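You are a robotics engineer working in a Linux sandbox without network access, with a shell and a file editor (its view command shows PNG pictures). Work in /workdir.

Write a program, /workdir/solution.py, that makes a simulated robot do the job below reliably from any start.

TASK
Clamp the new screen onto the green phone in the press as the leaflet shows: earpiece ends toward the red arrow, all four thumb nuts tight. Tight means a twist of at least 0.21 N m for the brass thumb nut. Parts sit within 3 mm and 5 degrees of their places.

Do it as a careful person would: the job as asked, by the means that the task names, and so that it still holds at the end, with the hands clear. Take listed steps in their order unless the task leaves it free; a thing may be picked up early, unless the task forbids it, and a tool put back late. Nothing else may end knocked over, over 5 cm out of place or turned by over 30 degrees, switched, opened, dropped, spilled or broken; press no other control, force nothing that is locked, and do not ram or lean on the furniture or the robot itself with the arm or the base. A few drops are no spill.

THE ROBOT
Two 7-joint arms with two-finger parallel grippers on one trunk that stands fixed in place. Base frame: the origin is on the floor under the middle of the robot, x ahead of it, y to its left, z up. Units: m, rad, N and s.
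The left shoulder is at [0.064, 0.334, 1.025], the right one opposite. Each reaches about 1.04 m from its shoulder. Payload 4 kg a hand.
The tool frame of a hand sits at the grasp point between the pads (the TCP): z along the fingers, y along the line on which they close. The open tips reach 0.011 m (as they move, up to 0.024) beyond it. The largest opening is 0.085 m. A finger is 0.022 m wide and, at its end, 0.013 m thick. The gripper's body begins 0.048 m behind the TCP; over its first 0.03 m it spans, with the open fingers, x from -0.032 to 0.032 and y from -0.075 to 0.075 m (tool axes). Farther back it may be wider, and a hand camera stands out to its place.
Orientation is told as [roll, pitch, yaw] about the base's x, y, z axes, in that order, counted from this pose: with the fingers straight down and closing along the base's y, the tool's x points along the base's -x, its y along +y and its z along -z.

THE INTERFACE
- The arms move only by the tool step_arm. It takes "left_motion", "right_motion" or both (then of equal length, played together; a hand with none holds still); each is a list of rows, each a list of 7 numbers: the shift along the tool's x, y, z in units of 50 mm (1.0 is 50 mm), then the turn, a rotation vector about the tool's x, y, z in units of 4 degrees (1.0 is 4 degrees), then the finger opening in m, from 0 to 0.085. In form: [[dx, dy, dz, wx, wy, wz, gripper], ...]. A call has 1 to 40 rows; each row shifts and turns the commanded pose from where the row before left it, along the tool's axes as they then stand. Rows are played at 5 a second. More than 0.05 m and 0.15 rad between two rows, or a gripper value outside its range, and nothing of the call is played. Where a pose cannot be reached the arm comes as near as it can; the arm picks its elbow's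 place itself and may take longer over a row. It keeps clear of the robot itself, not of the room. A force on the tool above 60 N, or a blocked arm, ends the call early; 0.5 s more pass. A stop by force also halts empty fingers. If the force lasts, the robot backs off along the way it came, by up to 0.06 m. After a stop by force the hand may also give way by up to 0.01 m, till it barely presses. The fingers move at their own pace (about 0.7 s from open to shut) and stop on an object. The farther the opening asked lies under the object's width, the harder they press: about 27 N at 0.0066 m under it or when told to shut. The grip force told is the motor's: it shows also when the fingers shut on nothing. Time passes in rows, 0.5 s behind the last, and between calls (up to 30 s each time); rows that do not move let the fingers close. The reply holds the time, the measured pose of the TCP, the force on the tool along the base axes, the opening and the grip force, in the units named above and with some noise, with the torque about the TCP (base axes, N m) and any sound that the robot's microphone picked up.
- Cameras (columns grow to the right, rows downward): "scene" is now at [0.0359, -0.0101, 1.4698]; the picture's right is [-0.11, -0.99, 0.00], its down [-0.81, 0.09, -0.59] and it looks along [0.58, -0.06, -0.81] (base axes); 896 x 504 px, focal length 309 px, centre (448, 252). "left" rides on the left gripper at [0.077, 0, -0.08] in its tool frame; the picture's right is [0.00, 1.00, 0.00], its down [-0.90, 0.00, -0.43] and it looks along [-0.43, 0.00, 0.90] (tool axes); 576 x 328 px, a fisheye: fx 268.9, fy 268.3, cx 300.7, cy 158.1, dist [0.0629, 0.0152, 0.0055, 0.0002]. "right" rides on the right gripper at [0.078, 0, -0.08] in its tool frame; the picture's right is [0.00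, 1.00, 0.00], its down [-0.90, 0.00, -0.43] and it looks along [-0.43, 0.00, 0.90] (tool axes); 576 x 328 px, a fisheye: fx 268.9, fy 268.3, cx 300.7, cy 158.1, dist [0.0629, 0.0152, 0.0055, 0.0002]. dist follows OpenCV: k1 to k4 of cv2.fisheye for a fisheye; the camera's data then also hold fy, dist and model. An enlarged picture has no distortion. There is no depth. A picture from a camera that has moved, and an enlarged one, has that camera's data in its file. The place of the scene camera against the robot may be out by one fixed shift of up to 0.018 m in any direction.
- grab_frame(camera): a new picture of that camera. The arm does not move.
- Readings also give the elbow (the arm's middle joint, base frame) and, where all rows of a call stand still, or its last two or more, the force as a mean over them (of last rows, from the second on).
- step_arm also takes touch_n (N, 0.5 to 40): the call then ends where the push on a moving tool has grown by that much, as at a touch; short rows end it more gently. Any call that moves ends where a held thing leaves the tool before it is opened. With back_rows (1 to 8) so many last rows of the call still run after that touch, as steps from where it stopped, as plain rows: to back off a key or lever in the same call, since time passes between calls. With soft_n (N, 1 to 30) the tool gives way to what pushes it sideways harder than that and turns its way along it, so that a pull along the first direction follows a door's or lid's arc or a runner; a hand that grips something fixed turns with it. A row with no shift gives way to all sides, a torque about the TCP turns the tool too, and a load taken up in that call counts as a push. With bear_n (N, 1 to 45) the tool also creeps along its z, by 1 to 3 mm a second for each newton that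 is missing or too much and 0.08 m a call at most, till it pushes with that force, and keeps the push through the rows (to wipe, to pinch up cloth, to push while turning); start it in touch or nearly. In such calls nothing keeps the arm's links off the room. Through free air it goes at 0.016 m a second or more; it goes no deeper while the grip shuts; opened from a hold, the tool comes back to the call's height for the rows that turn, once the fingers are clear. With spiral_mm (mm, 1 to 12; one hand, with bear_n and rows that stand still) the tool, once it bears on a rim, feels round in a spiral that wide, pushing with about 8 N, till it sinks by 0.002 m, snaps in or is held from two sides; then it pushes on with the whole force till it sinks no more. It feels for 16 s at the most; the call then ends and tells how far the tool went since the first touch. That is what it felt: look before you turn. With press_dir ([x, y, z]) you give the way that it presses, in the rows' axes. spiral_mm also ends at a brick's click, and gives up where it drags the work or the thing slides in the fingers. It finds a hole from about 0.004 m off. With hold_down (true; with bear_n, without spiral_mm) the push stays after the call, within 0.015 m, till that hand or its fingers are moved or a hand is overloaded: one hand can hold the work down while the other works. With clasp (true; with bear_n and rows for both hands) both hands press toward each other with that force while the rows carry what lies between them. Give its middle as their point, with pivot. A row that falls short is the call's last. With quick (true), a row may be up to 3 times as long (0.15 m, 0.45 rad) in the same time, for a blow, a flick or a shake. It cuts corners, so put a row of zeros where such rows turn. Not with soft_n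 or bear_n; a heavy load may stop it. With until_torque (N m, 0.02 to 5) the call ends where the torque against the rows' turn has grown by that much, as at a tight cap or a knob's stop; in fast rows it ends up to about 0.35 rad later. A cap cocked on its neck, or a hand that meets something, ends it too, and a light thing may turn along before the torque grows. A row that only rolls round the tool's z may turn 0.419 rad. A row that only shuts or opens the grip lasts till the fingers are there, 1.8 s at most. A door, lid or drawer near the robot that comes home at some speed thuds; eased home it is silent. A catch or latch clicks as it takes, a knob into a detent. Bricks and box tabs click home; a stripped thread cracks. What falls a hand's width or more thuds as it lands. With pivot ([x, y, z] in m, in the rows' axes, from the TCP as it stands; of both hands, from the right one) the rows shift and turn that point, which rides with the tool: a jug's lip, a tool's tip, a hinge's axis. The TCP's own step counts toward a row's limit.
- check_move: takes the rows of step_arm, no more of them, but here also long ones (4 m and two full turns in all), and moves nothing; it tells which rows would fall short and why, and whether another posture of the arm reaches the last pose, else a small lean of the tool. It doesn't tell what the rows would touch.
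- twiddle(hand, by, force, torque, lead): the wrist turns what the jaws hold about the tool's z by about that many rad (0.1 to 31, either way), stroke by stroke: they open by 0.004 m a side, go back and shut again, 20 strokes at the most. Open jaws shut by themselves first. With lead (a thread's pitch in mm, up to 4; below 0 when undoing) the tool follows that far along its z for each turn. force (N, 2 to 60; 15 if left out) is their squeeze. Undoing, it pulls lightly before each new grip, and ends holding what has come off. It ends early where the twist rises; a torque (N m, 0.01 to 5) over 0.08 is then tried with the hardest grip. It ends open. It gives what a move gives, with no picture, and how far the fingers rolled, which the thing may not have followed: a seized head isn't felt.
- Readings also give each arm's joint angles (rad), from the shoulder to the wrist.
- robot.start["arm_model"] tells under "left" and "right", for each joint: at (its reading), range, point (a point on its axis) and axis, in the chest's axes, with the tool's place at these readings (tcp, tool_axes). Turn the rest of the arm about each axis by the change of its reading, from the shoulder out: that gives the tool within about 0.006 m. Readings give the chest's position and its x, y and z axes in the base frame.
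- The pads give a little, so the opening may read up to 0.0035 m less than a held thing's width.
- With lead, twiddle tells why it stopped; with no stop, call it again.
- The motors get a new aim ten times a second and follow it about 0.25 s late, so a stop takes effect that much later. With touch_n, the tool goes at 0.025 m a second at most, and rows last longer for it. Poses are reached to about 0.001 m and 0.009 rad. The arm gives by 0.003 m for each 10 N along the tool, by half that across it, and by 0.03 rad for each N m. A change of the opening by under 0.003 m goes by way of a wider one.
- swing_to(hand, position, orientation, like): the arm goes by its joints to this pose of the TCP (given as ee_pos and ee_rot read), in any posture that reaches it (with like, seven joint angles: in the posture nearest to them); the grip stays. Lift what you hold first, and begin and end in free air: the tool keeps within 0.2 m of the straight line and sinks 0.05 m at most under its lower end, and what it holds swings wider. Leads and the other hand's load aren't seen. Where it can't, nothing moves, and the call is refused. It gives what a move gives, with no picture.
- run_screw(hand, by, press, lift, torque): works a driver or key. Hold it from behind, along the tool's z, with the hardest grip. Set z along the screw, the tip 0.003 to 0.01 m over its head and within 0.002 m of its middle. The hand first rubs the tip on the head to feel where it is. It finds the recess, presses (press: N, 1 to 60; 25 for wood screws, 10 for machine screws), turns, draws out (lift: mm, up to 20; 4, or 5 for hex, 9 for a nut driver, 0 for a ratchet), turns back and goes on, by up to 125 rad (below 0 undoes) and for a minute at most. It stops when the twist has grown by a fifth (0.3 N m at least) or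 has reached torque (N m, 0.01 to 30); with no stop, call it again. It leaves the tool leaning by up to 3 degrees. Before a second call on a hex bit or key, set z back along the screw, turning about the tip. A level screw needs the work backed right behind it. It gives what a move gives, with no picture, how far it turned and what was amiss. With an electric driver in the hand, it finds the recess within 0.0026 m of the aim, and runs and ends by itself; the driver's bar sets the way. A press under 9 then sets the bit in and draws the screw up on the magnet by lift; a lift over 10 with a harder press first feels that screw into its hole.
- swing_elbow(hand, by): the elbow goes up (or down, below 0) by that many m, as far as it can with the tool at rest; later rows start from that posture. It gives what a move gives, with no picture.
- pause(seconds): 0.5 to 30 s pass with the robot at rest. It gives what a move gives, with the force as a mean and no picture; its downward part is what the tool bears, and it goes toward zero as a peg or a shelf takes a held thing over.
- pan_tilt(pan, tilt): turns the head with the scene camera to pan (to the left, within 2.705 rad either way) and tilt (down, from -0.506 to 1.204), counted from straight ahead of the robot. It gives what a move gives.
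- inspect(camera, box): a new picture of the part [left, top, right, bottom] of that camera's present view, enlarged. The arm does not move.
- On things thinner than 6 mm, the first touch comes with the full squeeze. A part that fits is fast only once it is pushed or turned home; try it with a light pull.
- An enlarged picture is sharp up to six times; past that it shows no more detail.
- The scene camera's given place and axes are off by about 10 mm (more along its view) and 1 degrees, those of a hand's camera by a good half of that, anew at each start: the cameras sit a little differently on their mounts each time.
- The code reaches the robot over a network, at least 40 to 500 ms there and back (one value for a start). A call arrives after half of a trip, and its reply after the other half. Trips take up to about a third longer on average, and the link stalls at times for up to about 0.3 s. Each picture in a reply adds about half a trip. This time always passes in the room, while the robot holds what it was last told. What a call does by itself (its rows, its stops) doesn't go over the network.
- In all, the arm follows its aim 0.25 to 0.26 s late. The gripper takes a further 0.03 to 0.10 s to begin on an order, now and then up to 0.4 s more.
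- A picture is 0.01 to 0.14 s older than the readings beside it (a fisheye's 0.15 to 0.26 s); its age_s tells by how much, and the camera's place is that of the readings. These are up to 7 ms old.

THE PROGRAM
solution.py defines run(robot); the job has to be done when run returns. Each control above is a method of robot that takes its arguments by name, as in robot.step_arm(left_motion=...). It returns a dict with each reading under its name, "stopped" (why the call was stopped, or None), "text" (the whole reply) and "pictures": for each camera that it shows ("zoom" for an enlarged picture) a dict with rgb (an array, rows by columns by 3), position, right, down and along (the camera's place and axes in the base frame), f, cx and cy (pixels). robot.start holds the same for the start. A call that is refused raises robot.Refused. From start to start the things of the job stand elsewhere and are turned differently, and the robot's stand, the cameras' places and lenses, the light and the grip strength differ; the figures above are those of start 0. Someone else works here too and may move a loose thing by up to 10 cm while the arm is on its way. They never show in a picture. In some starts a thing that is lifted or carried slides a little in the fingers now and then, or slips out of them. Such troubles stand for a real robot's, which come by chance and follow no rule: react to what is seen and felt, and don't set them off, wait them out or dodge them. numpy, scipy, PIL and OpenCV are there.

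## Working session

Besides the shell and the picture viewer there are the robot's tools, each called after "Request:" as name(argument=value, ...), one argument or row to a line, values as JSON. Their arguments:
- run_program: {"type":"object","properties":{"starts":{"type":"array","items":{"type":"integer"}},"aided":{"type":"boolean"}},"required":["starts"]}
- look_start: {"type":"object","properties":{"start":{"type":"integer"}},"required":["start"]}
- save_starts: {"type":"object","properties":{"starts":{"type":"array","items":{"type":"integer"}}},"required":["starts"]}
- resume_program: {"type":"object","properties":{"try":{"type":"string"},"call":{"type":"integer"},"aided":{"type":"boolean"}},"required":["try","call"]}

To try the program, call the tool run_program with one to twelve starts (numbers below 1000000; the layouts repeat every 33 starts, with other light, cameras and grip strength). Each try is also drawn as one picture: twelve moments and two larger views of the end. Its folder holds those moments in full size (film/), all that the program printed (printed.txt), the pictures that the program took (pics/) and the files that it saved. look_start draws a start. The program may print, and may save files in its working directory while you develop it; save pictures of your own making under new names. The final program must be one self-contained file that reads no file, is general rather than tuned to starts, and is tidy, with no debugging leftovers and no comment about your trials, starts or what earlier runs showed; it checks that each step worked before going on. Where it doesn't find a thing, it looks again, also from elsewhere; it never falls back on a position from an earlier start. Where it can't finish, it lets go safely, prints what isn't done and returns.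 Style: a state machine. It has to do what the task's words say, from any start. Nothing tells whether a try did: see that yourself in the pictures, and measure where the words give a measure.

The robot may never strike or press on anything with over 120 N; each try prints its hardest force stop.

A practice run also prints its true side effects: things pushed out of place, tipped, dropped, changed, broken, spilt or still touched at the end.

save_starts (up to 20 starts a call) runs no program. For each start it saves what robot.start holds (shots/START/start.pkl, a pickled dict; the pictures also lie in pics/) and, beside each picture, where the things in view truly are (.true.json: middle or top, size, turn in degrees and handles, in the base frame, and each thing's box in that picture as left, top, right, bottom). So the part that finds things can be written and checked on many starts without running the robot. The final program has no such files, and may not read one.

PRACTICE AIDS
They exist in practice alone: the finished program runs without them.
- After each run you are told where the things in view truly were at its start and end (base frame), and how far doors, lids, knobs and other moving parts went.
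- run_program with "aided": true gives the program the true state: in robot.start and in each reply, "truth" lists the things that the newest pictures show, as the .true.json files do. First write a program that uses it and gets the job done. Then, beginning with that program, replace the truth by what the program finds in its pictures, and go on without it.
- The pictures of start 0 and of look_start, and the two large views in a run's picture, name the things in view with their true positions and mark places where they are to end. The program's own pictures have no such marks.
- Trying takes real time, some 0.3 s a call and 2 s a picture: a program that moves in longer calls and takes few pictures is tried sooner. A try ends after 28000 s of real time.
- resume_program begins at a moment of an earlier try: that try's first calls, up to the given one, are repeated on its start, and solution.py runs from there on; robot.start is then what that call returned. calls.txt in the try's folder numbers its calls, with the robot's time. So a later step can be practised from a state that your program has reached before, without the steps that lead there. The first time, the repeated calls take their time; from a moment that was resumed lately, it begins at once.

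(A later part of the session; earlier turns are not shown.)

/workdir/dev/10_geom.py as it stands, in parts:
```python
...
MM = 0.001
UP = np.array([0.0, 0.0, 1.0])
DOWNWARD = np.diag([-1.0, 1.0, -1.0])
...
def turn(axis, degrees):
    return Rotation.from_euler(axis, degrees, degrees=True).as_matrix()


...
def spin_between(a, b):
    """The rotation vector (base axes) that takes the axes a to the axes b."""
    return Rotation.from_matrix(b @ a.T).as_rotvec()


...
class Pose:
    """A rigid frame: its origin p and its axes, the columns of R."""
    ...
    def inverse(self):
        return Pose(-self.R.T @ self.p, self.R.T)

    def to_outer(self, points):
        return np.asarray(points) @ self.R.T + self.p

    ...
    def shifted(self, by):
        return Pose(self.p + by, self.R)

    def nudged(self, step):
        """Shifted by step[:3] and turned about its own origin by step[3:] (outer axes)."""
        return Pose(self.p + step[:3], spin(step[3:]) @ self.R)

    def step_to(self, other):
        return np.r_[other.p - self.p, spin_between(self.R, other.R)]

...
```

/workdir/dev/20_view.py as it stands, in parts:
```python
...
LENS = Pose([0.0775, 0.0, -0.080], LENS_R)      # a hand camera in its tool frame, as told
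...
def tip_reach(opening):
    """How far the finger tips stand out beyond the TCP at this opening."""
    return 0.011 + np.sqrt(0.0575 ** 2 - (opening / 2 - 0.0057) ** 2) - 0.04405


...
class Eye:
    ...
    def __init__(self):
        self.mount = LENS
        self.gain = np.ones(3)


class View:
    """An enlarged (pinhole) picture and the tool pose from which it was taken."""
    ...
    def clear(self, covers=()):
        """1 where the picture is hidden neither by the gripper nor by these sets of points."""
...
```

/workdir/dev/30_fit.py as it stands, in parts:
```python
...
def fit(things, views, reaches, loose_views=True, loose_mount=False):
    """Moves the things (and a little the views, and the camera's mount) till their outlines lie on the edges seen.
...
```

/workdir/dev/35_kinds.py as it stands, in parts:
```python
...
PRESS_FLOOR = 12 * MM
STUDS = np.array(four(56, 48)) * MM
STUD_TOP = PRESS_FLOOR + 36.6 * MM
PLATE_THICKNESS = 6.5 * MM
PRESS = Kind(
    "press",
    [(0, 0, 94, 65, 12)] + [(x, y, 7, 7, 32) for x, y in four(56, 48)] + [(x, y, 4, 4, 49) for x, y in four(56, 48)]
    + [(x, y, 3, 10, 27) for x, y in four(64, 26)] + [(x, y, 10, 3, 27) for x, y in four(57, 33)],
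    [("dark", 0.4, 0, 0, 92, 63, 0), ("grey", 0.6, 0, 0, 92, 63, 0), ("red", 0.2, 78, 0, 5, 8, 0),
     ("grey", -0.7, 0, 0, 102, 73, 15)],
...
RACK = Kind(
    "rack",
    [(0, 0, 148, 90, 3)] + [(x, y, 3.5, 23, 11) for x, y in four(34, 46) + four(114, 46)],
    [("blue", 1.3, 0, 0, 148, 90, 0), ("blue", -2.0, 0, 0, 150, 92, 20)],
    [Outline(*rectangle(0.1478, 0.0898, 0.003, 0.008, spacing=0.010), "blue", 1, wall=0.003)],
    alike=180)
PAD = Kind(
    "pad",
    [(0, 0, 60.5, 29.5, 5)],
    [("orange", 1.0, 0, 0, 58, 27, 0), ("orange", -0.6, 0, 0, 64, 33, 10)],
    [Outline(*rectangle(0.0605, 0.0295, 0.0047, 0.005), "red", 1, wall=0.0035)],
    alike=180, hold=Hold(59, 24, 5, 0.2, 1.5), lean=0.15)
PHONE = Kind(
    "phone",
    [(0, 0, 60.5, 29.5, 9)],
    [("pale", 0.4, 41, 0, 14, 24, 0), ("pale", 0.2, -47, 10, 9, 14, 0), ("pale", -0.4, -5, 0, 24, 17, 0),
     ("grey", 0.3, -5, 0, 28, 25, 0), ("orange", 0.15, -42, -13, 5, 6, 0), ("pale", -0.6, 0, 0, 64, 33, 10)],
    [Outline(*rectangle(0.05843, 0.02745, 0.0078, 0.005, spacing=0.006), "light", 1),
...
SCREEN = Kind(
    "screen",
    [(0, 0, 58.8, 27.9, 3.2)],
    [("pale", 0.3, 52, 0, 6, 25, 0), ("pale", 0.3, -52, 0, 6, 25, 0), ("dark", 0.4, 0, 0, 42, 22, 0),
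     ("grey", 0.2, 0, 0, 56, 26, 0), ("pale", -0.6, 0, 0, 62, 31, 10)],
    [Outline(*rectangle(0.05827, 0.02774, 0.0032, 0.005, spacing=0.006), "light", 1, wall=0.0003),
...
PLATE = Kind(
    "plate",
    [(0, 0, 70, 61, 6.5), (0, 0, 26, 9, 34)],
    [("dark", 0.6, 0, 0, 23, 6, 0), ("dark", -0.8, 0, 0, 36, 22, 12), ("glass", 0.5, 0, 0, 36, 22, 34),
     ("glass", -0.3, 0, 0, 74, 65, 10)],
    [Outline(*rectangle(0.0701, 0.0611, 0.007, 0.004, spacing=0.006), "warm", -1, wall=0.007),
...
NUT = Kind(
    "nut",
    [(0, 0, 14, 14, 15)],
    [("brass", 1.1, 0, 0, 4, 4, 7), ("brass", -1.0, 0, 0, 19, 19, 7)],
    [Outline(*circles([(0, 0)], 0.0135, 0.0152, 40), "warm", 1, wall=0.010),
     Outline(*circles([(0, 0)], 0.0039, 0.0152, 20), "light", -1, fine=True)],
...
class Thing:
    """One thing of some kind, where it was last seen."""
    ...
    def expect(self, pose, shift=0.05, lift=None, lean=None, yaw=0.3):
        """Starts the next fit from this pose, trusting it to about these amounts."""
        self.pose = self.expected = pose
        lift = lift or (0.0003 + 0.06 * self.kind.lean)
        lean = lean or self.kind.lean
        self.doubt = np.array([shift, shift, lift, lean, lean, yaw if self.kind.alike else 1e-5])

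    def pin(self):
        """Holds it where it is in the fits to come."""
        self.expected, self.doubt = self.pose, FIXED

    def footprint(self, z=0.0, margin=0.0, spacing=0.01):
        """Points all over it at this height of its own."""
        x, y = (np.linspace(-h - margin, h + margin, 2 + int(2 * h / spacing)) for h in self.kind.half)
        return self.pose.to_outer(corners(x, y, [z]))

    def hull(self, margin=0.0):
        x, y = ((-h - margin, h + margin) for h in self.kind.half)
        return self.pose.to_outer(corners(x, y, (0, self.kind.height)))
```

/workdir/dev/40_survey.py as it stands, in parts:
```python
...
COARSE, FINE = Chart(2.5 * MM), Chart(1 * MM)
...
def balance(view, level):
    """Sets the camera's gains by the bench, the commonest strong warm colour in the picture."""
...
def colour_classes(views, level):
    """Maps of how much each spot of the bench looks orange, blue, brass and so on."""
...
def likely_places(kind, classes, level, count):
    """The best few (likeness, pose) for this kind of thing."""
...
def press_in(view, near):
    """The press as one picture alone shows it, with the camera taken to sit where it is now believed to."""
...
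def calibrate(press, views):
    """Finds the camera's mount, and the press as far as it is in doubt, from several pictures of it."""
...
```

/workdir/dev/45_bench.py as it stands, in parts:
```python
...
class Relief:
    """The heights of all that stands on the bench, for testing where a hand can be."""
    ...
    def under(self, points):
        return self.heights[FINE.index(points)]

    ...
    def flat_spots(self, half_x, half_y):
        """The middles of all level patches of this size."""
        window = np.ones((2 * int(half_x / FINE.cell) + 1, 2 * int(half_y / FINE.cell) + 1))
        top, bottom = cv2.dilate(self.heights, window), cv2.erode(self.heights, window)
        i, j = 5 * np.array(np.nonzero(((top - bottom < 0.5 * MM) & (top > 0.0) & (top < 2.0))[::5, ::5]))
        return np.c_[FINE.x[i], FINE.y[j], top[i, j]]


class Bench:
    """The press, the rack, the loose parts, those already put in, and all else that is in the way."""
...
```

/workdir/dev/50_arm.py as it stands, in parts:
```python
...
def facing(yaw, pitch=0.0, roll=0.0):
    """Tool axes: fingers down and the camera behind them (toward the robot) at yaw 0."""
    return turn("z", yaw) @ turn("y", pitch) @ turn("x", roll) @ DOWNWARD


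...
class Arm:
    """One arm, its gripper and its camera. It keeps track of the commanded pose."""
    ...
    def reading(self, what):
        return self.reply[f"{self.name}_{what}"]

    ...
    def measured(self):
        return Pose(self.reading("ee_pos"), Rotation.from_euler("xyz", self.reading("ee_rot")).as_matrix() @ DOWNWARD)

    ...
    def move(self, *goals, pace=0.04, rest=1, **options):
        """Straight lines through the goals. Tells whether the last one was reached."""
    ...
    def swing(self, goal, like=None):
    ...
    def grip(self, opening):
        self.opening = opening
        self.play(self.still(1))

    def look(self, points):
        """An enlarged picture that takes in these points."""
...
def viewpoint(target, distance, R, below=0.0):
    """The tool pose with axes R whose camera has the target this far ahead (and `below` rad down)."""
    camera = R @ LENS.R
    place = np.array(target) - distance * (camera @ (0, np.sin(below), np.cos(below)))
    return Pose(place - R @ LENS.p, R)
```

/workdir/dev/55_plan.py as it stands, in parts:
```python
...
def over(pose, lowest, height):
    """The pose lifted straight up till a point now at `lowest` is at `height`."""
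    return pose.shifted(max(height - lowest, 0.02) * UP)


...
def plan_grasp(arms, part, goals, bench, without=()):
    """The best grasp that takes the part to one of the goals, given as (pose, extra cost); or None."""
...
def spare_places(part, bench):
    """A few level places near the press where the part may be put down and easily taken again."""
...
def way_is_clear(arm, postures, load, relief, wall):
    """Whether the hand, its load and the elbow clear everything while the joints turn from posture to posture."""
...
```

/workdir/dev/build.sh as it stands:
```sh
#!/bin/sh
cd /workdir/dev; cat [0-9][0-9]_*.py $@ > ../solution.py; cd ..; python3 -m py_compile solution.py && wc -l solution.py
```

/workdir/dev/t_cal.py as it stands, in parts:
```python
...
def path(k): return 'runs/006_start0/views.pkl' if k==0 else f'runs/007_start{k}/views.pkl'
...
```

```bash
cd /workdir; cat > dev/70_job.py <<'EOF'

# ---------------------------------------------------------------- the job

BENCH_GUESS = 0.74      # only for aiming the first picture; the true height is felt
TOUCH = 4.0             # N
RISE = {PAD: 5 * MM, PHONE: 7.8 * MM, SCREEN: 3.2 * MM, PLATE: PLATE_THICKNESS}     # from a part's seat to the next
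CLOSE_FIT = np.array([5, 4, 3, 3, 2, 1.5, 1, 1]) * MM


class Setback(Exception):
    """A step did not work out."""


def require(condition, complaint):
    if not condition:
        raise Setback(complaint)


class Job:
    """The state machine. Each state is a method that does one step, checks it, and returns the next state."""

    def __init__(self, robot):
        self.robot = robot
        self.right, self.left = Arm(robot, "right"), Arm(robot, "left")
        self.arm = self.right
        self.bench = None
        self.part = self.grasp = self.in_hand = None
        self.setbacks = 0

    def run(self):
        state = self.get_ready
        while state:
            try:
                state = state()
            except (Setback, self.robot.Refused) as setback:
                print(f"{state.__name__}: {setback}")
                self.setbacks += 1
                state = self.recover if self.setbacks < 4 else None

    # ------------------------------------------------------------ moving and looking

    def travel(self, goal, then=()):
        """Takes the working hand through the air to the goal, by the first way that is clear."""
        arm, bench = self.arm, self.bench
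        load = self.in_hand.to_outer(Thing(self.part.kind, Pose()).footprint()) if self.in_hand else np.zeros((0, 3))
        relief = Relief(bench, without=[self.part] if self.in_hand else [])
        middle = bench.press.pose.p + (-0.04, 0.28 * (arm is self.left), 0.17)
        high = [pose.shifted(0.05 * UP) for pose in (arm.aim, goal)]
        hubs = [Pose(middle, facing(pose.yaw + 180)) for pose in (arm.aim, goal)]
        for stops in ([], high, hubs[:1], hubs[1:], hubs, [high[0], *hubs, high[1]]):
            postures = [arm.chain.posture([stop], bench.wall) for stop in stops]
            postures.append(arm.chain.posture([goal, *then], bench.wall))
            if all(q is not None for q in postures) and way_is_clear(arm, [arm.joints, *postures], load, relief, bench.wall):
                for stop, posture in zip([*stops, goal], postures):
                    require(arm.swing(stop, posture), f"stopped on the way: {arm.reply['stopped']}")
                return
        raise Setback("no clear way")

    def park(self, arm):
        return Pose([0.34, 0.36 if arm is self.left else -0.28, 1.08], facing(180))

    def switch_to(self, arm):
        if arm is not self.arm:
            self.travel(self.park(self.arm))
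            self.arm = arm

    def overview(self, x, y):
        R = facing(180, 12)
        goal = Pose(np.array([x, y, BENCH_GUESS + 0.43]) - R @ LENS.p, R)
        if self.bench and self.bench.rack:
            self.travel(goal)
        else:
            require(self.arm.swing(goal), "cannot get over the bench")
        return self.arm.enlarge([105, 0, 495, 170])

    def overviews(self):
        self.switch_to(self.right)
        self.arm.grip(0.004)
        x, y, _ = self.bench.press.pose.p
        return [self.overview(x - 0.03, y + side) for side in (0.26, 0.06, -0.14)]

    def press_views(self, stances):
        views, centre = [], self.bench.press.pose.to_outer([0, 0, PRESS_FLOOR])
        for yaw, pitch, roll in stances:
            require(self.arm.swing(viewpoint(centre, 0.23, facing(yaw, pitch, roll), -0.12)), "cannot look at the press")
            views.append(self.arm.look(self.bench.press.hull(5 * MM)))
        return views

    def seat(self):
        """Where the next part of the leaflet belongs."""
        press, stack = self.bench.press, self.bench.stack
        kind = LEAFLET_ORDER[len(stack)]
        if kind is SCREEN:
            return stack[-1].pose @ Pose(RISE[PHONE] * UP)
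        if kind is NUT:
            return press.pose @ Pose([*STUDS[sum(part.kind is NUT for part in stack)], STUD_TOP])
        return press.pose @ Pose((PRESS_FLOOR + sum(RISE[part.kind] for part in stack)) * UP)

    # ------------------------------------------------------------ the states

    def get_ready(self):
        require(self.left.swing(self.park(self.left)), "cannot put the left arm aside")
        self.right.grip(0.004)
        view = self.overview(0.50, -0.20)
        balance(view, BENCH_GUESS)
        _, pose = likely_places(PRESS, colour_classes([view], BENCH_GUESS), BENCH_GUESS, 1)[0]
        press = max((press_in(view, Pose(pose.p, pose.R @ turn("z", yaw))) for yaw in (0, 180)), key=lambda p: p.match)
        require(press.match > 0.55, "the press is not in sight")
        press.expect(Pose(press.pose.p, turn("z", press.pose.yaw)), lift=0.02)
        self.bench = Bench(press)
        return self.measure_up

    def measure_up(self):
        bench, press = self.bench, self.bench.press
        wide = self.overviews()
        close = self.press_views([(340, 12, 0), (260, 5, 12), (100, 5, 12), (180, 20, 0)])
        require(calibrate(press, close), "the pictures of the press disagree")
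        fit([press], close + wide, CLOSE_FIT[2:], loose_mount=True)
        bench.survey(wide)

        spots = Relief(bench).flat_spots(0.025, 0.025)
        spot = spots[np.linalg.norm(spots - press.pose.p, axis=1).argmin()]
        tool = Pose(spot + (tip_reach(self.arm.width) + 0.004) * UP, facing(180))
        self.travel(tool.shifted(0.05 * UP))
        felt = []
        for _ in range(3):
            self.arm.move(tool.shifted(0.003 * UP), touch_n=TOUCH)
            require(not self.arm.move(tool.shifted(-0.012 * UP), pace=0.002, touch_n=3), "nothing under the fingers")
            felt.append(self.arm.measured.p[2] - tip_reach(self.arm.width))
        self.arm.move(tool.shifted(CRUISE * UP))
        require(abs(np.mean(felt) - spot[2]) < 0.006, "the bench is not where it looked to be")
        press.expect(press.pose.shifted((np.mean(felt) - spot[2]) * UP), lift=0.0001)
        fit([press], close + wide, CLOSE_FIT[2:], loose_mount=True)
        press.pin()
        self.arm.eye.known = True
        bench.rack = None
        bench.survey(wide)
        return self.choose

    def survey(self):
        views = self.overviews()
        fit([self.bench.press], views, CLOSE_FIT[4:])
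        self.bench.survey(views)
        return self.choose

    def choose(self):
        bench = self.bench
        if len(bench.stack) == len(LEAFLET_ORDER):
            return None
        kind, seat = LEAFLET_ORDER[len(bench.stack)], self.seat()
        parts = sorted((part for part in bench.loose if part.kind is kind), key=lambda part: np.linalg.norm(part.pose.p - seat.p))
        require(parts, f"the {kind.name} is not in sight")
        self.part = parts[0]
        self.goals = [(Pose(seat.p, seat.R @ turn("z", yaw)), 0) for yaw in np.arange(0, 360, kind.alike or 90)]
        self.goals += spare_places(self.part, bench)
        self.grasp = plan_grasp([self.right, self.left], self.part, self.goals, bench)
        require(self.grasp, f"no way to take the {kind.name}")
        return self.approach

    def approach(self):
        part, bench = self.part, self.bench
        self.switch_to(self.grasp.arm)
        self.arm.grip(self.grasp.opening)
        self.travel(self.grasp.hover(part.pose, bench.level), then=[self.grasp.at(part.pose)])
        view = self.arm.look(part.hull(8 * MM))
        part.expect(part.pose, shift=0.005)
        fit([part], [view], CLOSE_FIT, loose_views=False)
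        require(part.match > 0.6, f"the {part.kind.name} is no longer where it was")
        planned = self.grasp
        self.grasp = plan_grasp([self.arm], part, [goal for goal in self.goals if goal[0] is planned.goal], bench)
        require(self.grasp, f"no way to take the {part.kind.name}")
        hover = self.grasp.hover(part.pose, bench.level)
        if np.linalg.norm(spin_between(hover.R, self.arm.aim.R)) > 0.6:
            return self.approach
        return self.take

    def take(self):
        arm, part = self.arm, self.part
        tool = self.grasp.at(part.pose)
        arm.opening = self.grasp.opening
        require(arm.move(self.grasp.hover(part.pose, self.bench.level), rest=0), "stopped over the part")
        arm.move(tool.shifted(0.014 * part.pose.R[:, 2]), tool, pace=0.005, touch_n=TOUCH)
        require((arm.aim.p - tool.p) @ part.pose.R[:, 2] < 1.5 * MM, f"the fingers met something by the {part.kind.name}")
        arm.grip(part.kind.hold.width - 0.009)
        require(abs(arm.width + 0.001 - part.kind.hold.width) < 0.004, f"the {part.kind.name} is not in the fingers")
        self.in_hand = self.grasp.tool.inverse()
        lowest = (arm.aim @ self.in_hand).to_outer(Thing(part.kind, Pose()).hull())[:, 2].min()
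        require(arm.move(arm.aim.shifted(0.01 * UP), over(arm.aim, lowest, self.bench.level + CRUISE), pace=0.012),
                f"the {part.kind.name} slipped")
        return self.carry

    def look_at_load(self):
        """Sees how the part sits in the fingers, and where the hand truly is over the press."""
        part, press = self.part, self.bench.press
        part.expect(self.arm.aim @ self.in_hand, shift=0.005, lift=0.003, lean=0.05)
        view = self.arm.look(np.vstack([part.hull(6 * MM), press.hull()]))
        fit([part], [view], CLOSE_FIT, loose_views=False)
        require(part.match > 0.5, f"the {part.kind.name} has shifted in the fingers")
        press.covers = [part] if part.kind is not PLATE else []
        fit([part, press], [view], CLOSE_FIT[5:])
        press.covers = []
        tool = view.tool.nudged(view.slack)
        self.in_hand = tool.inverse() @ part.pose
        return tool

    def carry(self):
        arm, part, goal = self.arm, self.part, self.grasp.goal
        self.travel(goal.shifted((self.bench.level + CRUISE - goal.p[2]) * UP) @ self.in_hand.inverse(),
                    then=[goal @ self.in_hand.inverse()])
        return self.line_up

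    def line_up(self):
        arm, part, goal = self.arm, self.part, self.grasp.goal
        rim = Relief(self.bench, without=[part]).under(Thing(part.kind, goal).footprint(margin=0.004, spacing=0.002)).max()
        poised = goal.shifted((rim + 0.003 - goal.p[2]) * UP)
        for _ in range(4):
            tool = self.look_at_load()
            off = part.pose.step_to(poised)
            self.drift = tool.step_to(arm.aim)
            if np.linalg.norm(off[:2]) < 0.4 * MM and abs(off[2]) < 1.5 * MM and np.linalg.norm(off[3:]) < 0.008:
                break
            wanted = (poised @ self.in_hand.inverse()).nudged(self.drift)
            require(arm.move(wanted.shifted(max(-off[2], 0) * UP), wanted, pace=0.005, touch_n=TOUCH), "met something over the press")
        return self.put_down

    def put_down(self):
        arm, part, goal = self.arm, self.part, self.grasp.goal
        down = (goal @ self.in_hand.inverse()).nudged(self.drift)
        arm.move(down.shifted((arm.aim.p[2] - down.p[2]) * UP), down.shifted(-0.002 * UP), pace=0.003, touch_n=3)
        self.short = arm.aim.p[2] - down.p[2]
        if part.kind is NUT and goal.p[2] > self.bench.level + 0.03:
            return self.screw_on
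        arm.grip(part.kind.hold.width + 0.007)
        self.in_hand = None
        part.pose = goal
        arm.move(self.grasp.hover(goal, self.bench.level), pace=0.012)
        return self.check

    def check(self):
        part, press, goal = self.part, self.bench.press, self.grasp.goal
        part.expect(goal, shift=0.005)
        view = self.arm.look(np.vstack([part.hull(6 * MM), press.hull()]))
        fit([part], [view], CLOSE_FIT, loose_views=False)
        press.covers = [part] if part.kind is not PLATE else []
        fit([part, press], [view], CLOSE_FIT[5:])
        press.covers = []
        self.off = goal.step_to(part.pose)
        if np.linalg.norm(goal.p - self.seat().p) < 0.002:
            self.bench.loose.remove(part)
            self.bench.stack.append(part)
            part.pose = Pose([*part.pose.p[:2], goal.p[2]], turn("z", part.pose.yaw))
        return self.choose

    def screw_on(self):
        return None

    def recover(self):
        return None


def run(robot):
    Job(robot).run()
EOF
cat > dev/debug.py <<'EOF'

# ---------------------------------------------------------------- debugging layer
import pickle, sys, time, base64, zlib
np.set_printoptions(precision=2, suppress=True, linewidth=200)
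VIEWS, JOB, CALLS = [], [None], [0]
NAMES = {PAD: 'pad', PHONE: 'green phone', SCREEN: 'new screen', PLATE: 'plate', NUT: 'nut'}
DEG = np.array([1e3] * 3 + [57.3] * 3)
TRUTH = [[]]
def note(*a): print('   ', *a, flush=True)
class Spy:
    def __init__(s, robot): s.robot, s.start, s.Refused = robot, robot.start, robot.Refused; s.t = 0
    def __getattr__(s, name):
        f = getattr(s.robot, name)
        def call(**k):
            CALLS[0] += 1
            r = f(**k)
            if r.get('truth'): TRUTH[0] = r['truth']
            s.t = r.get('time_s', s.t)
            if r.get('stopped') and 'touch' not in str(r['stopped']): note('STOP', name, r['stopped'])
            for line in r.get('text', '').splitlines():
                if 'sound' in line.lower() or 'heard' in line.lower(): note('SOUND', line[:200])
            return r
        return call
def describe(g):
    if g is None: return 'NONE'
    y, p, r = Rotation.from_matrix(g.tool.R @ DOWNWARD).as_euler('ZYX', degrees=True)
    tip = g.tool.to_outer([0, 0, tip_reach(g.opening - 0.007)]) * 1e3
    return '%s c%.1f y%.0f p%.0f r%.1f x%.0f z%.1f o%.0f goal %s' % (g.arm.name[0], g.cost, y, p, r, tip[0], tip[2], g.opening * 1e3, g.goal.p * 1e3)
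def versus(part):
    things = TRUTH[0]['things'] if isinstance(TRUTH[0], dict) else TRUTH[0]
    c = part.pose.to_outer([0, 0, part.kind.height / 2])
    same = [t for t in things if NAMES[part.kind] in t['name']]
    s = 'm%.2f %s tilt %.1f' % (part.match, c * 1e3, part.pose.tilt)
    if same:
        t = min(same, key=lambda u: np.linalg.norm(c - u['centre']))
        s += ' | true %s tilt %s yaw %s' % (np.array(t['centre']) * 1e3, t['tilt'], t['yaw'])
    return s
def save_views():
    pickle.dump(VIEWS, open('views.pkl', 'wb'))
def snapshot(job):
    def thing(t): return t and (t.kind.name, t.pose.p, t.pose.R)
    b = job.bench
    return dict(press=thing(b.press), rack=thing(b.rack), loose=[thing(t) for t in b.loose], stack=[thing(t) for t in b.stack], wall=b.wall,
                clutter=zlib.compress(b.clutter.astype(np.float16).tobytes()), arm=job.arm.name,
                eyes={a.name: (a.eye.mount.p, a.eye.mount.R, a.eye.gain, a.eye.known) for a in (job.left, job.right)},
                arms={a.name: (a.aim.p, a.aim.R, a.opening) for a in (job.left, job.right)})
def restore(job, s):
    kinds = {k.name: k for k in (PRESS, RACK, PAD, PHONE, SCREEN, PLATE, NUT)}
    def thing(t): return t and Thing(kinds[t[0]], Pose(t[1], t[2]))
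    b = job.bench = Bench(thing(s['press'])); b.press.pin(); b.rack = thing(s['rack']); b.wall = s['wall']
    b.loose, b.stack = [thing(t) for t in s['loose']], [thing(t) for t in s['stack']]
    b.clutter = np.frombuffer(zlib.decompress(s['clutter']), np.float16).reshape(FINE.shape).astype(float)
    for a in (job.left, job.right):
        e = s['eyes'][a.name]; a.eye.mount, a.eye.gain, a.eye.known = Pose(e[0], e[1]), e[2], e[3]
        p, R, a.opening = s['arms'][a.name]; a.aim = Pose(p, R)
    job.arm = getattr(job, s['arm'])
SNAPS = {}
def watch(name, after):
    plain = getattr(Job, name)
    def state(self, *a, **k):
        if name == 'choose':
            SNAPS[CALLS[0]] = snapshot(self); pickle.dump(SNAPS, open('snaps.pkl', 'wb'))
        try: return plain(self, *a, **k)
        finally:
            try: print('[%d %.0fs] %s' % (CALLS[0], self.robot.t, name), after(self), flush=True)
            except Exception as e: print('[%d] %s (%r)' % (CALLS[0], name, e))
    state.__name__ = name
    setattr(Job, name, state)
_enlarge = Arm.enlarge
def enlarge(self, box):
    v = _enlarge(self, box); j = JOB[0]
    VIEWS.append(('%d %s' % (CALLS[0], j.part.kind.name if j.part else ''), v.rgb, v.f, v.centre, v.tool.p, v.tool.R, v.opening))
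    return v
Arm.enlarge = enlarge
watch('measure_up', lambda j: '%s yaw %.2f mount %s loose %s' % (j.bench.press.pose.p * 1e3, j.bench.press.pose.yaw, LENS.step_to(j.right.eye.mount) * DEG, [t.kind.name for t in j.bench.loose]))
watch('survey', lambda j: [t.kind.name for t in j.bench.loose])
watch('choose', lambda j: j.part.kind.name + ' ' + describe(j.grasp))
watch('approach', lambda j: versus(j.part) + ' ' + describe(j.grasp))
watch('take', lambda j: 'width %.1f force %.0f' % (j.arm.width * 1e3, j.arm.reading('finger_force')))
watch('look_at_load', lambda j: 'm%.2f/%.2f off %s slip %s' % (j.part.match, j.bench.press.match, j.grasp.goal.step_to(j.part.pose) * DEG, j.grasp.tool.step_to(j.in_hand.inverse()) * DEG))
watch('put_down', lambda j: 'short %.1f' % (j.short * 1e3))
watch('check', lambda j: 'off %s ' % (j.off * DEG) + versus(j.part))
def make_job(robot):
    resumed = 'RESUME' in globals()
    if resumed:
        start, snap, CALLS[0] = pickle.loads(zlib.decompress(base64.b64decode(RESUME)))
        robot.start = {**start, **{k: v for k, v in robot.start.items() if k != 'pictures'}}
    else:
        s = {k: v for k, v in robot.start.items() if k != 'truth'}
        s['pictures'] = {n: {**p, 'rgb': np.zeros((*p['rgb'].shape[:2], 0))} for n, p in s['pictures'].items()}
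        pickle.dump(s, open('start.pkl', 'wb'))
    job = JOB[0] = Job(Spy(robot))
    if resumed:
        restore(job, snap)
        def get_ready(): return job.choose
        job.get_ready = get_ready
    return job
def run(robot):
    job = make_job(robot)
    try:
        if 'experiment' in globals(): experiment(job)
        else: job.run()
    finally: save_views()
EOF
python3 - <<'EOF'
p='/workdir/dev/20_view.py'
s=open(p).read()
s=s.replace("        self.gain = np.ones(3)\n\n","        self.gain = np.ones(3)\n        self.known = False\n\n",1)
open(p,'w').write(s)
EOF
cat > dev/resume.py <<'EOF'
"""usage: resume.py RUNDIR CALL  -> writes dev/_resume.py"""
import sys,pickle,zlib,base64
d,c=sys.argv[1],int(sys.argv[2])
snaps=pickle.load(open(d+'/snaps.pkl','rb')); print(list(snaps))
import os
start=pickle.load(open(d+'/start.pkl' if os.path.exists(d+'/start.pkl') else sys.argv[3]+'/start.pkl','rb'))
open('/workdir/dev/_resume.py','w').write('\nRESUME=%r\n'%base64.b64encode(zlib.compress(pickle.dumps((start,snaps[c],c)))))
EOF
dev/build.sh debug.py
```

```text
1383 solution.py
```

Request:
run_program(
  starts=[14],
  aided=true,
)

```text
start 14: the program ran to its end; ended at 260 s after 122 calls; force stops 0; side effects: none; picture: runs/009_start14/film.png
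truly, at the start (base frame, m): orange rubber pad middle [0.445, 0.04, 0.753], turned -82.0 degrees; screenless green phone middle [0.361, -0.099, 0.752], turned -62.0 degrees; white-edged new screen middle [0.596, -0.051, 0.753], turned 178.0 degrees; orange rubber pad middle [0.604, 0.086, 0.753], turned 117.0 degrees; clear press plate middle [0.506, -0.336, 0.757], turned 0.0 degrees; brass thumb nut middle [0.624, -0.213, 0.747], turned 136.0 degrees; brass thumb nut middle [0.349, -0.449, 0.747], turned -141.0 degrees; brass thumb nut middle [0.65, -0.154, 0.747], turned -12.0 degrees; brass thumb nut middle [0.385, -0.362, 0.747], turned 135.0 degrees; leaflet middle [0.814, -0.256, 0.873], turned -91.0 degrees; travel charger middle [0.519, 0.244, 0.748], turned -96.0 degrees; earphones middle [0.615, 0.245, 0.748], turned -87.0 degrees
truly, at the end (base frame, m): orange rubber pad middle [0.479, -0.165, 0.754], turned -90.0 degrees; screenless green phone middle [0.48, -0.165, 0.761], turned -90.0 degrees; white-edged new screen middle [0.48, -0.166, 0.765], turned -90.0 degrees; orange rubber pad middle [0.48, -0.165, 0.769], turned 90.0 degrees; clear press plate middle [0.48, -0.165, 0.789], turned -90.0 degrees; brass thumb nut middle [0.624, -0.213, 0.747], turned 136.0 degrees; brass thumb nut middle [0.349, -0.449, 0.747], turned -141.0 degrees; brass thumb nut middle [0.65, -0.154, 0.747], turned -12.0 degrees; brass thumb nut middle [0.385, -0.362, 0.747], turned 135.0 degrees; leaflet middle [0.814, -0.256, 0.873], turned -91.0 degrees; mailer right front ear middle [0.361, 0.43, 0.741], turned to -0.0 degrees (shut 90.0, open 0.0); mailer right inner wall middle [0.445, 0.358, 0.741], turned to 0.0 degrees (shut 90.0, open 0.0); mailer right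 wall top middle [0.445, 0.39, 0.741], turned to 0.0 degrees (shut 90.0, open 0.0); flip phone middle [0.4, 0.245, 0.748], turned -86.0 degrees; mailer right outer wall middle [0.445, 0.422, 0.741], turned to -0.0 degrees (shut 90.0, open 0.0); mailer front wall middle [0.36, 0.545, 0.741], turned to 0.0 degrees (shut 90.0, open 0.0)
truly, parts that move: mailer right front ear turns from 90 (shut) to 0 (open) degrees: -0 at the start, -0 to -0 on the way, -0 at the end; mailer right inner wall turns from 90 (shut) to 0 (open) degrees: 0 at the start, 0 to 0 on the way, 0 at the end; mailer right wall top turns from 90 (shut) to 0 (open) degrees: 0 at the start, 0 to 0 on the way, 0 at the end; mailer right outer wall turns from 90 (shut) to 0 (open) degrees: -0 at the start, -0 to -0 on the way, -0 at the end; mailer front wall turns from 90 (shut) to 0 (open) degrees: 0 at the start, 0 to 0 on the way, 0 at the end; mailer right back ear turns from 90 (shut) to 0 (open) degrees: 0 at the start, 0 to 0 on the way, 0 at the end
 m1.00 [ 480.86 -165.79  766.12] tilt 0.0 | true [ 480. -166.  765.] tilt 0 yaw -90.0
[82 182s] choose pad r c0.1 y180 p6 r0.0 x0 z1.3 o66 goal [ 480.29 -165.22  767.72]
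[85 190s] approach m1.00 [604.2   86.19 752.94] tilt 11.7 | true [604.  86. 753.] tilt 12 yaw 117.0 r c0.1 y180 p6 r0.0 x0 z1.3 o66 goal [ 480.29 -165.22  767.72]
[89 198s] take width 59.2 force 26
[91 202s] look_at_load m1.00/0.95 off [-0.23 -0.5  39.76  0.05 -0.13 -0.3 ] slip [ 0.06 -0.26  0.56 -0.05  0.1   0.29]
[93 206s] look_at_load m0.97/0.93 off [-0.77  0.62  2.85 -0.01 -0.14  0.24] slip [ 0.09 -0.18  0.48 -0.1   0.17  0.23]
[95 207s] look_at_load m0.97/0.93 off [ 0.77 -0.28  3.07  0.19 -0.05 -0.23] slip [ 0.08 -0.07  0.43 -0.31  0.12  0.2 ]
[97 209s] look_at_load m0.97/0.93 off [ 0.67  0.64  3.9   0.28 -0.04  0.27] slip [ 0.11 -0.04  0.44 -0.37  0.13  0.21]
    STOP step_arm stopped in row 4 (right hand): the force on the tool changed by as much as was asked; the commanded pose now lies on the row's line, as far along as the tool got
[101 215s] put_down short -0.3
[102 215s] check off [-0.52 -0.36 -0.92  0.58  0.26 -0.21] m1.00 [ 479.77 -165.58  770.22] tilt 0.0 | true [ 480. -165.  769.] tilt 0 yaw 90.0
[102 215s] choose plate r c0.1 y180 p0 r0.0 x0 z11.2 o30 goal [ 480.29 -165.22  772.72]
[105 224s] approach m0.99 [ 506.7  -335.81  757.  ] tilt 0.2 | true [ 506. -336.  757.] tilt 0 yaw 0.0 r c0.1 y180 p0 r0.0 x0 z11.2 o30 goal [ 480.29 -165.22  772.72]
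[109 232s] take width 17.9 force 30
[111 239s] look_at_load m0.70/0.79 off [-0.02  0.13 34.75 -0.56  0.07  0.12] slip [-0.21 -0.33  0.55  0.46  0.    0.03]
[113 241s] look_at_load m0.59/0.84 off [ 0.77 -0.18 18.89 -0.09  0.08  0.03] slip [-0.38 -0.67  0.05  0.5  -0.07  0.05]
[115 243s] look_at_load m0.62/0.85 off [-0.17 -0.14 19.27  0.23  0.03  0.05] slip [-0.28 -0.22  0.17  0.17 -0.02  0.04]
    STOP step_arm stopped in row 10 (right hand): the force on the tool changed by as much as was asked; the commanded pose now lies on the row's line, as far along as the tool got
[118 249s] put_down short -1.0
[119 249s] check off [-0.39 -0.1  -0.62 -0.08  0.2  -0.48] m0.80 [ 479.9  -165.32  789.72] tilt 0.0 | true [ 480. -165.  789.] tilt 0 yaw -90.0
[119 249s] choose nut r c0.2 y30 p0 r0.0 x0 z3.4 o40 goal [ 536.37 -117.31  788.32]
[122 259s] approach m0.45 [ 650.12 -153.79  747.86] tilt 0.4 | true [ 650. -154.  747.] tilt 0 yaw -12.0 r c0.2 y30 p0 r0.0 x0 z3.4 o40 goal [ 536.37 -117.31  788.32]
approach: the nut is no longer where it was
```

```bash
cd /workdir; ls dev; wc -l dev/[0-9]*.py dev/debug.py; cat dev/build.sh; cat runs/009_start14/printed.txt | head -150
```

```text
10_geom.py
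20_view.py
30_fit.py
35_kinds.py
40_survey.py
45_bench.py
50_arm.py
55_plan.py
70_job.py
build.sh
cal12.pkl
cal8.pkl
debug.py
lib.py
m_dims.py
m_map.py
m_parts.py
m_parts2.py
m_press.py
m_press2.py
m_rack.py
m_tab.py
mont.py
resume.py
t_cal.py
t_cal2.py
t_collect.py
t_detect.py
t_plan.py
t_survey.py
   74 dev/10_geom.py
  101 dev/20_view.py
  153 dev/30_fit.py
  134 dev/35_kinds.py
  137 dev/40_survey.py
  102 dev/45_bench.py
  169 dev/50_arm.py
  148 dev/55_plan.py
  262 dev/70_job.py
  103 dev/debug.py
 1383 total
#!/bin/sh
cd /workdir/dev; cat [0-9][0-9]_*.py $@ > ../solution.py; cd ..; python3 -m py_compile solution.py && wc -l solution.py
    STOP step_arm stopped in row 6 (right hand): the force on the tool changed by as much as was asked; the commanded pose now lies on the row's line, as far along as the tool got
    STOP step_arm stopped in row 5 (right hand): the force on the tool changed by as much as was asked; the commanded pose now lies on the row's line, as far along as the tool got
    STOP step_arm stopped in row 6 (right hand): the force on the tool changed by as much as was asked; the commanded pose now lies on the row's line, as far along as the tool got
[27 82s] measure_up [ 480.29 -165.22  739.72] yaw -0.09 mount [-2.16 -4.66  1.31  0.04 -0.05  0.29] loose ['pad', 'pad', 'phone', 'screen', 'plate', 'nut', 'nut', 'nut', 'nut']
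[27 82s] choose pad r c0.0 y180 p0 r0.0 x0 z0.2 o66 goal [ 480.29 -165.22  751.72]
[30 96s] approach m1.00 [445.62  40.39 753.76] tilt 6.9 | true [445.  40. 753.] tilt 7 yaw -82.0 r c0.0 y180 p0 r0.0 x0 z0.2 o66 goal [ 480.29 -165.22  751.72]
[34 105s] take width 58.8 force 32
[36 107s] look_at_load m0.97/0.95 off [-1.03 -0.48 55.85 -0.3   0.29 -0.09] slip [ 0.9  -0.15  0.41 -0.08 -0.36  0.21]
[38 110s] look_at_load m0.95/0.95 off [ 0.81  0.77 18.33  0.12 -0.02 -0.06] slip [ 1.03 -0.21  0.37  0.24 -0.28  0.15]
[40 112s] look_at_load m1.00/0.93 off [-0.5   0.08 18.28 -0.09  0.11 -0.07] slip [ 1.05 -0.31  0.22  0.47 -0.47  0.15]
[42 114s] look_at_load m1.00/0.95 off [ 0.38 -0.24 17.94 -0.24  0.11  0.01] slip [ 1.05 -0.34  0.23  0.53 -0.45  0.12]
    STOP step_arm stopped in row 9 (right hand): the force on the tool changed by as much as was asked; the commanded pose now lies on the row's line, as far along as the tool got
[46 121s] put_down short -0.3
[47 121s] check off [-0.79 -0.35  0.09 -0.12 -0.15 -0.  ] m0.94 [ 479.51 -165.57  754.22] tilt 0.0 | true [ 479. -165.  754.] tilt 0 yaw -90.0
[47 121s] choose phone r c0.0 y180 p0 r0.0 x0 z1.9 o66 goal [ 480.29 -165.22  756.72]
[50 126s] approach m1.00 [361.14 -98.77 752.75] tilt 10.7 | true [361. -99. 752.] tilt 11 yaw -62.0 r c0.0 y180 p0 r0.0 x0 z1.5 o66 goal [ 480.29 -165.22  756.72]
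[54 134s] take width 58.5 force 27
[56 137s] look_at_load m0.97/0.95 off [-0.51 -0.3  50.78 -0.27 -0.47  0.17] slip [ 0.42 -0.14  0.71  0.28  0.28  0.03]
[58 140s] look_at_load m0.95/0.94 off [-0.64  0.85 12.15 -0.16 -0.05 -0.23] slip [ 0.53 -0.09  0.81  0.24  0.32 -0.  ]
[60 142s] look_at_load m0.98/0.95 off [ 0.35 -0.35 13.15  0.24  0.26  0.19] slip [ 0.52 -0.07  0.78  0.21  0.31  0.02]
[62 144s] look_at_load m0.98/0.94 off [ 0.48  0.59 13.93  0.1  -0.34 -0.36] slip [ 0.52 -0.08  0.78  0.22  0.31  0.02]
    STOP step_arm stopped in row 8 (right hand): the force on the tool changed by as much as was asked; the commanded pose now lies on the row's line, as far along as the tool got
[66 150s] put_down short 1.2
[67 150s] check off [ 0.14 -0.52  0.09 -0.07  0.04  0.15] m1.00 [ 480.43 -165.74  761.22] tilt 0.0 | true [ 480. -165.  761.] tilt 0 yaw -90.0
[67 150s] choose screen r c0.1 y180 p0 r0.0 x0 z0.2 o63 goal [ 480.43 -165.74  764.52]
[70 159s] approach m1.00 [596.44 -51.41 752.16] tilt 2.0 | true [596. -51. 753.] tilt 2 yaw 178.0 r c0.1 y180 p0 r0.0 x0 z0.2 o63 goal [ 480.43 -165.74  764.52]
[74 168s] take width 55.3 force 31
[76 174s] look_at_load m1.00/0.95 off [-0.47 -0.39 42.23 -0.83 -0.06 -0.18] slip [ 0.49 -0.5   1.29  0.75  0.05  0.21]
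[78 177s] look_at_load m0.97/0.96 off [ 0.29  0.24  5.18 -0.17 -0.33 -0.16] slip [ 0.54 -0.53  1.37  0.89  0.21  0.2 ]
    STOP step_arm stopped in row 5 (right hand): the force on the tool changed by as much as was asked; the commanded pose now lies on the row's line, as far along as the tool got
[81 182s] put_down short -0.7
[82 182s] check off [ 0.44 -0.05 -1.05 -0.08  0.01 -0.05] m1.00 [ 480.86 -165.79  766.12] tilt 0.0 | true [ 480. -166.  765.] tilt 0 yaw -90.0
[82 182s] choose pad r c0.1 y180 p6 r0.0 x0 z1.3 o66 goal [ 480.29 -165.22  767.72]
[85 190s] approach m1.00 [604.2   86.19 752.94] tilt 11.7 | true [604.  86. 753.] tilt 12 yaw 117.0 r c0.1 y180 p6 r0.0 x0 z1.3 o66 goal [ 480.29 -165.22  767.72]
[89 198s] take width 59.2 force 26
[91 202s] look_at_load m1.00/0.95 off [-0.23 -0.5  39.76  0.05 -0.13 -0.3 ] slip [ 0.06 -0.26  0.56 -0.05  0.1   0.29]
[93 206s] look_at_load m0.97/0.93 off [-0.77  0.62  2.85 -0.01 -0.14  0.24] slip [ 0.09 -0.18  0.48 -0.1   0.17  0.23]
[95 207s] look_at_load m0.97/0.93 off [ 0.77 -0.28  3.07  0.19 -0.05 -0.23] slip [ 0.08 -0.07  0.43 -0.31  0.12  0.2 ]
[97 209s] look_at_load m0.97/0.93 off [ 0.67  0.64  3.9   0.28 -0.04  0.27] slip [ 0.11 -0.04  0.44 -0.37  0.13  0.21]
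    STOP step_arm stopped in row 4 (right hand): the force on the tool changed by as much as was asked; the commanded pose now lies on the row's line, as far along as the tool got
[101 215s] put_down short -0.3
[102 215s] check off [-0.52 -0.36 -0.92  0.58  0.26 -0.21] m1.00 [ 479.77 -165.58  770.22] tilt 0.0 | true [ 480. -165.  769.] tilt 0 yaw 90.0
[102 215s] choose plate r c0.1 y180 p0 r0.0 x0 z11.2 o30 goal [ 480.29 -165.22  772.72]
[105 224s] approach m0.99 [ 506.7  -335.81  757.  ] tilt 0.2 | true [ 506. -336.  757.] tilt 0 yaw 0.0 r c0.1 y180 p0 r0.0 x0 z11.2 o30 goal [ 480.29 -165.22  772.72]
[109 232s] take width 17.9 force 30
[111 239s] look_at_load m0.70/0.79 off [-0.02  0.13 34.75 -0.56  0.07  0.12] slip [-0.21 -0.33  0.55  0.46  0.    0.03]
[113 241s] look_at_load m0.59/0.84 off [ 0.77 -0.18 18.89 -0.09  0.08  0.03] slip [-0.38 -0.67  0.05  0.5  -0.07  0.05]
[115 243s] look_at_load m0.62/0.85 off [-0.17 -0.14 19.27  0.23  0.03  0.05] slip [-0.28 -0.22  0.17  0.17 -0.02  0.04]
    STOP step_arm stopped in row 10 (right hand): the force on the tool changed by as much as was asked; the commanded pose now lies on the row's line, as far along as the tool got
[118 249s] put_down short -1.0
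[119 249s] check off [-0.39 -0.1  -0.62 -0.08  0.2  -0.48] m0.80 [ 479.9  -165.32  789.72] tilt 0.0 | true [ 480. -165.  789.] tilt 0 yaw -90.0
[119 249s] choose nut r c0.2 y30 p0 r0.0 x0 z3.4 o40 goal [ 536.37 -117.31  788.32]
[122 259s] approach m0.45 [ 650.12 -153.79  747.86] tilt 0.4 | true [ 650. -154.  747.] tilt 0 yaw -12.0 r c0.2 y30 p0 r0.0 x0 z3.4 o40 goal [ 536.37 -117.31  788.32]
approach: the nut is no longer where it was
```

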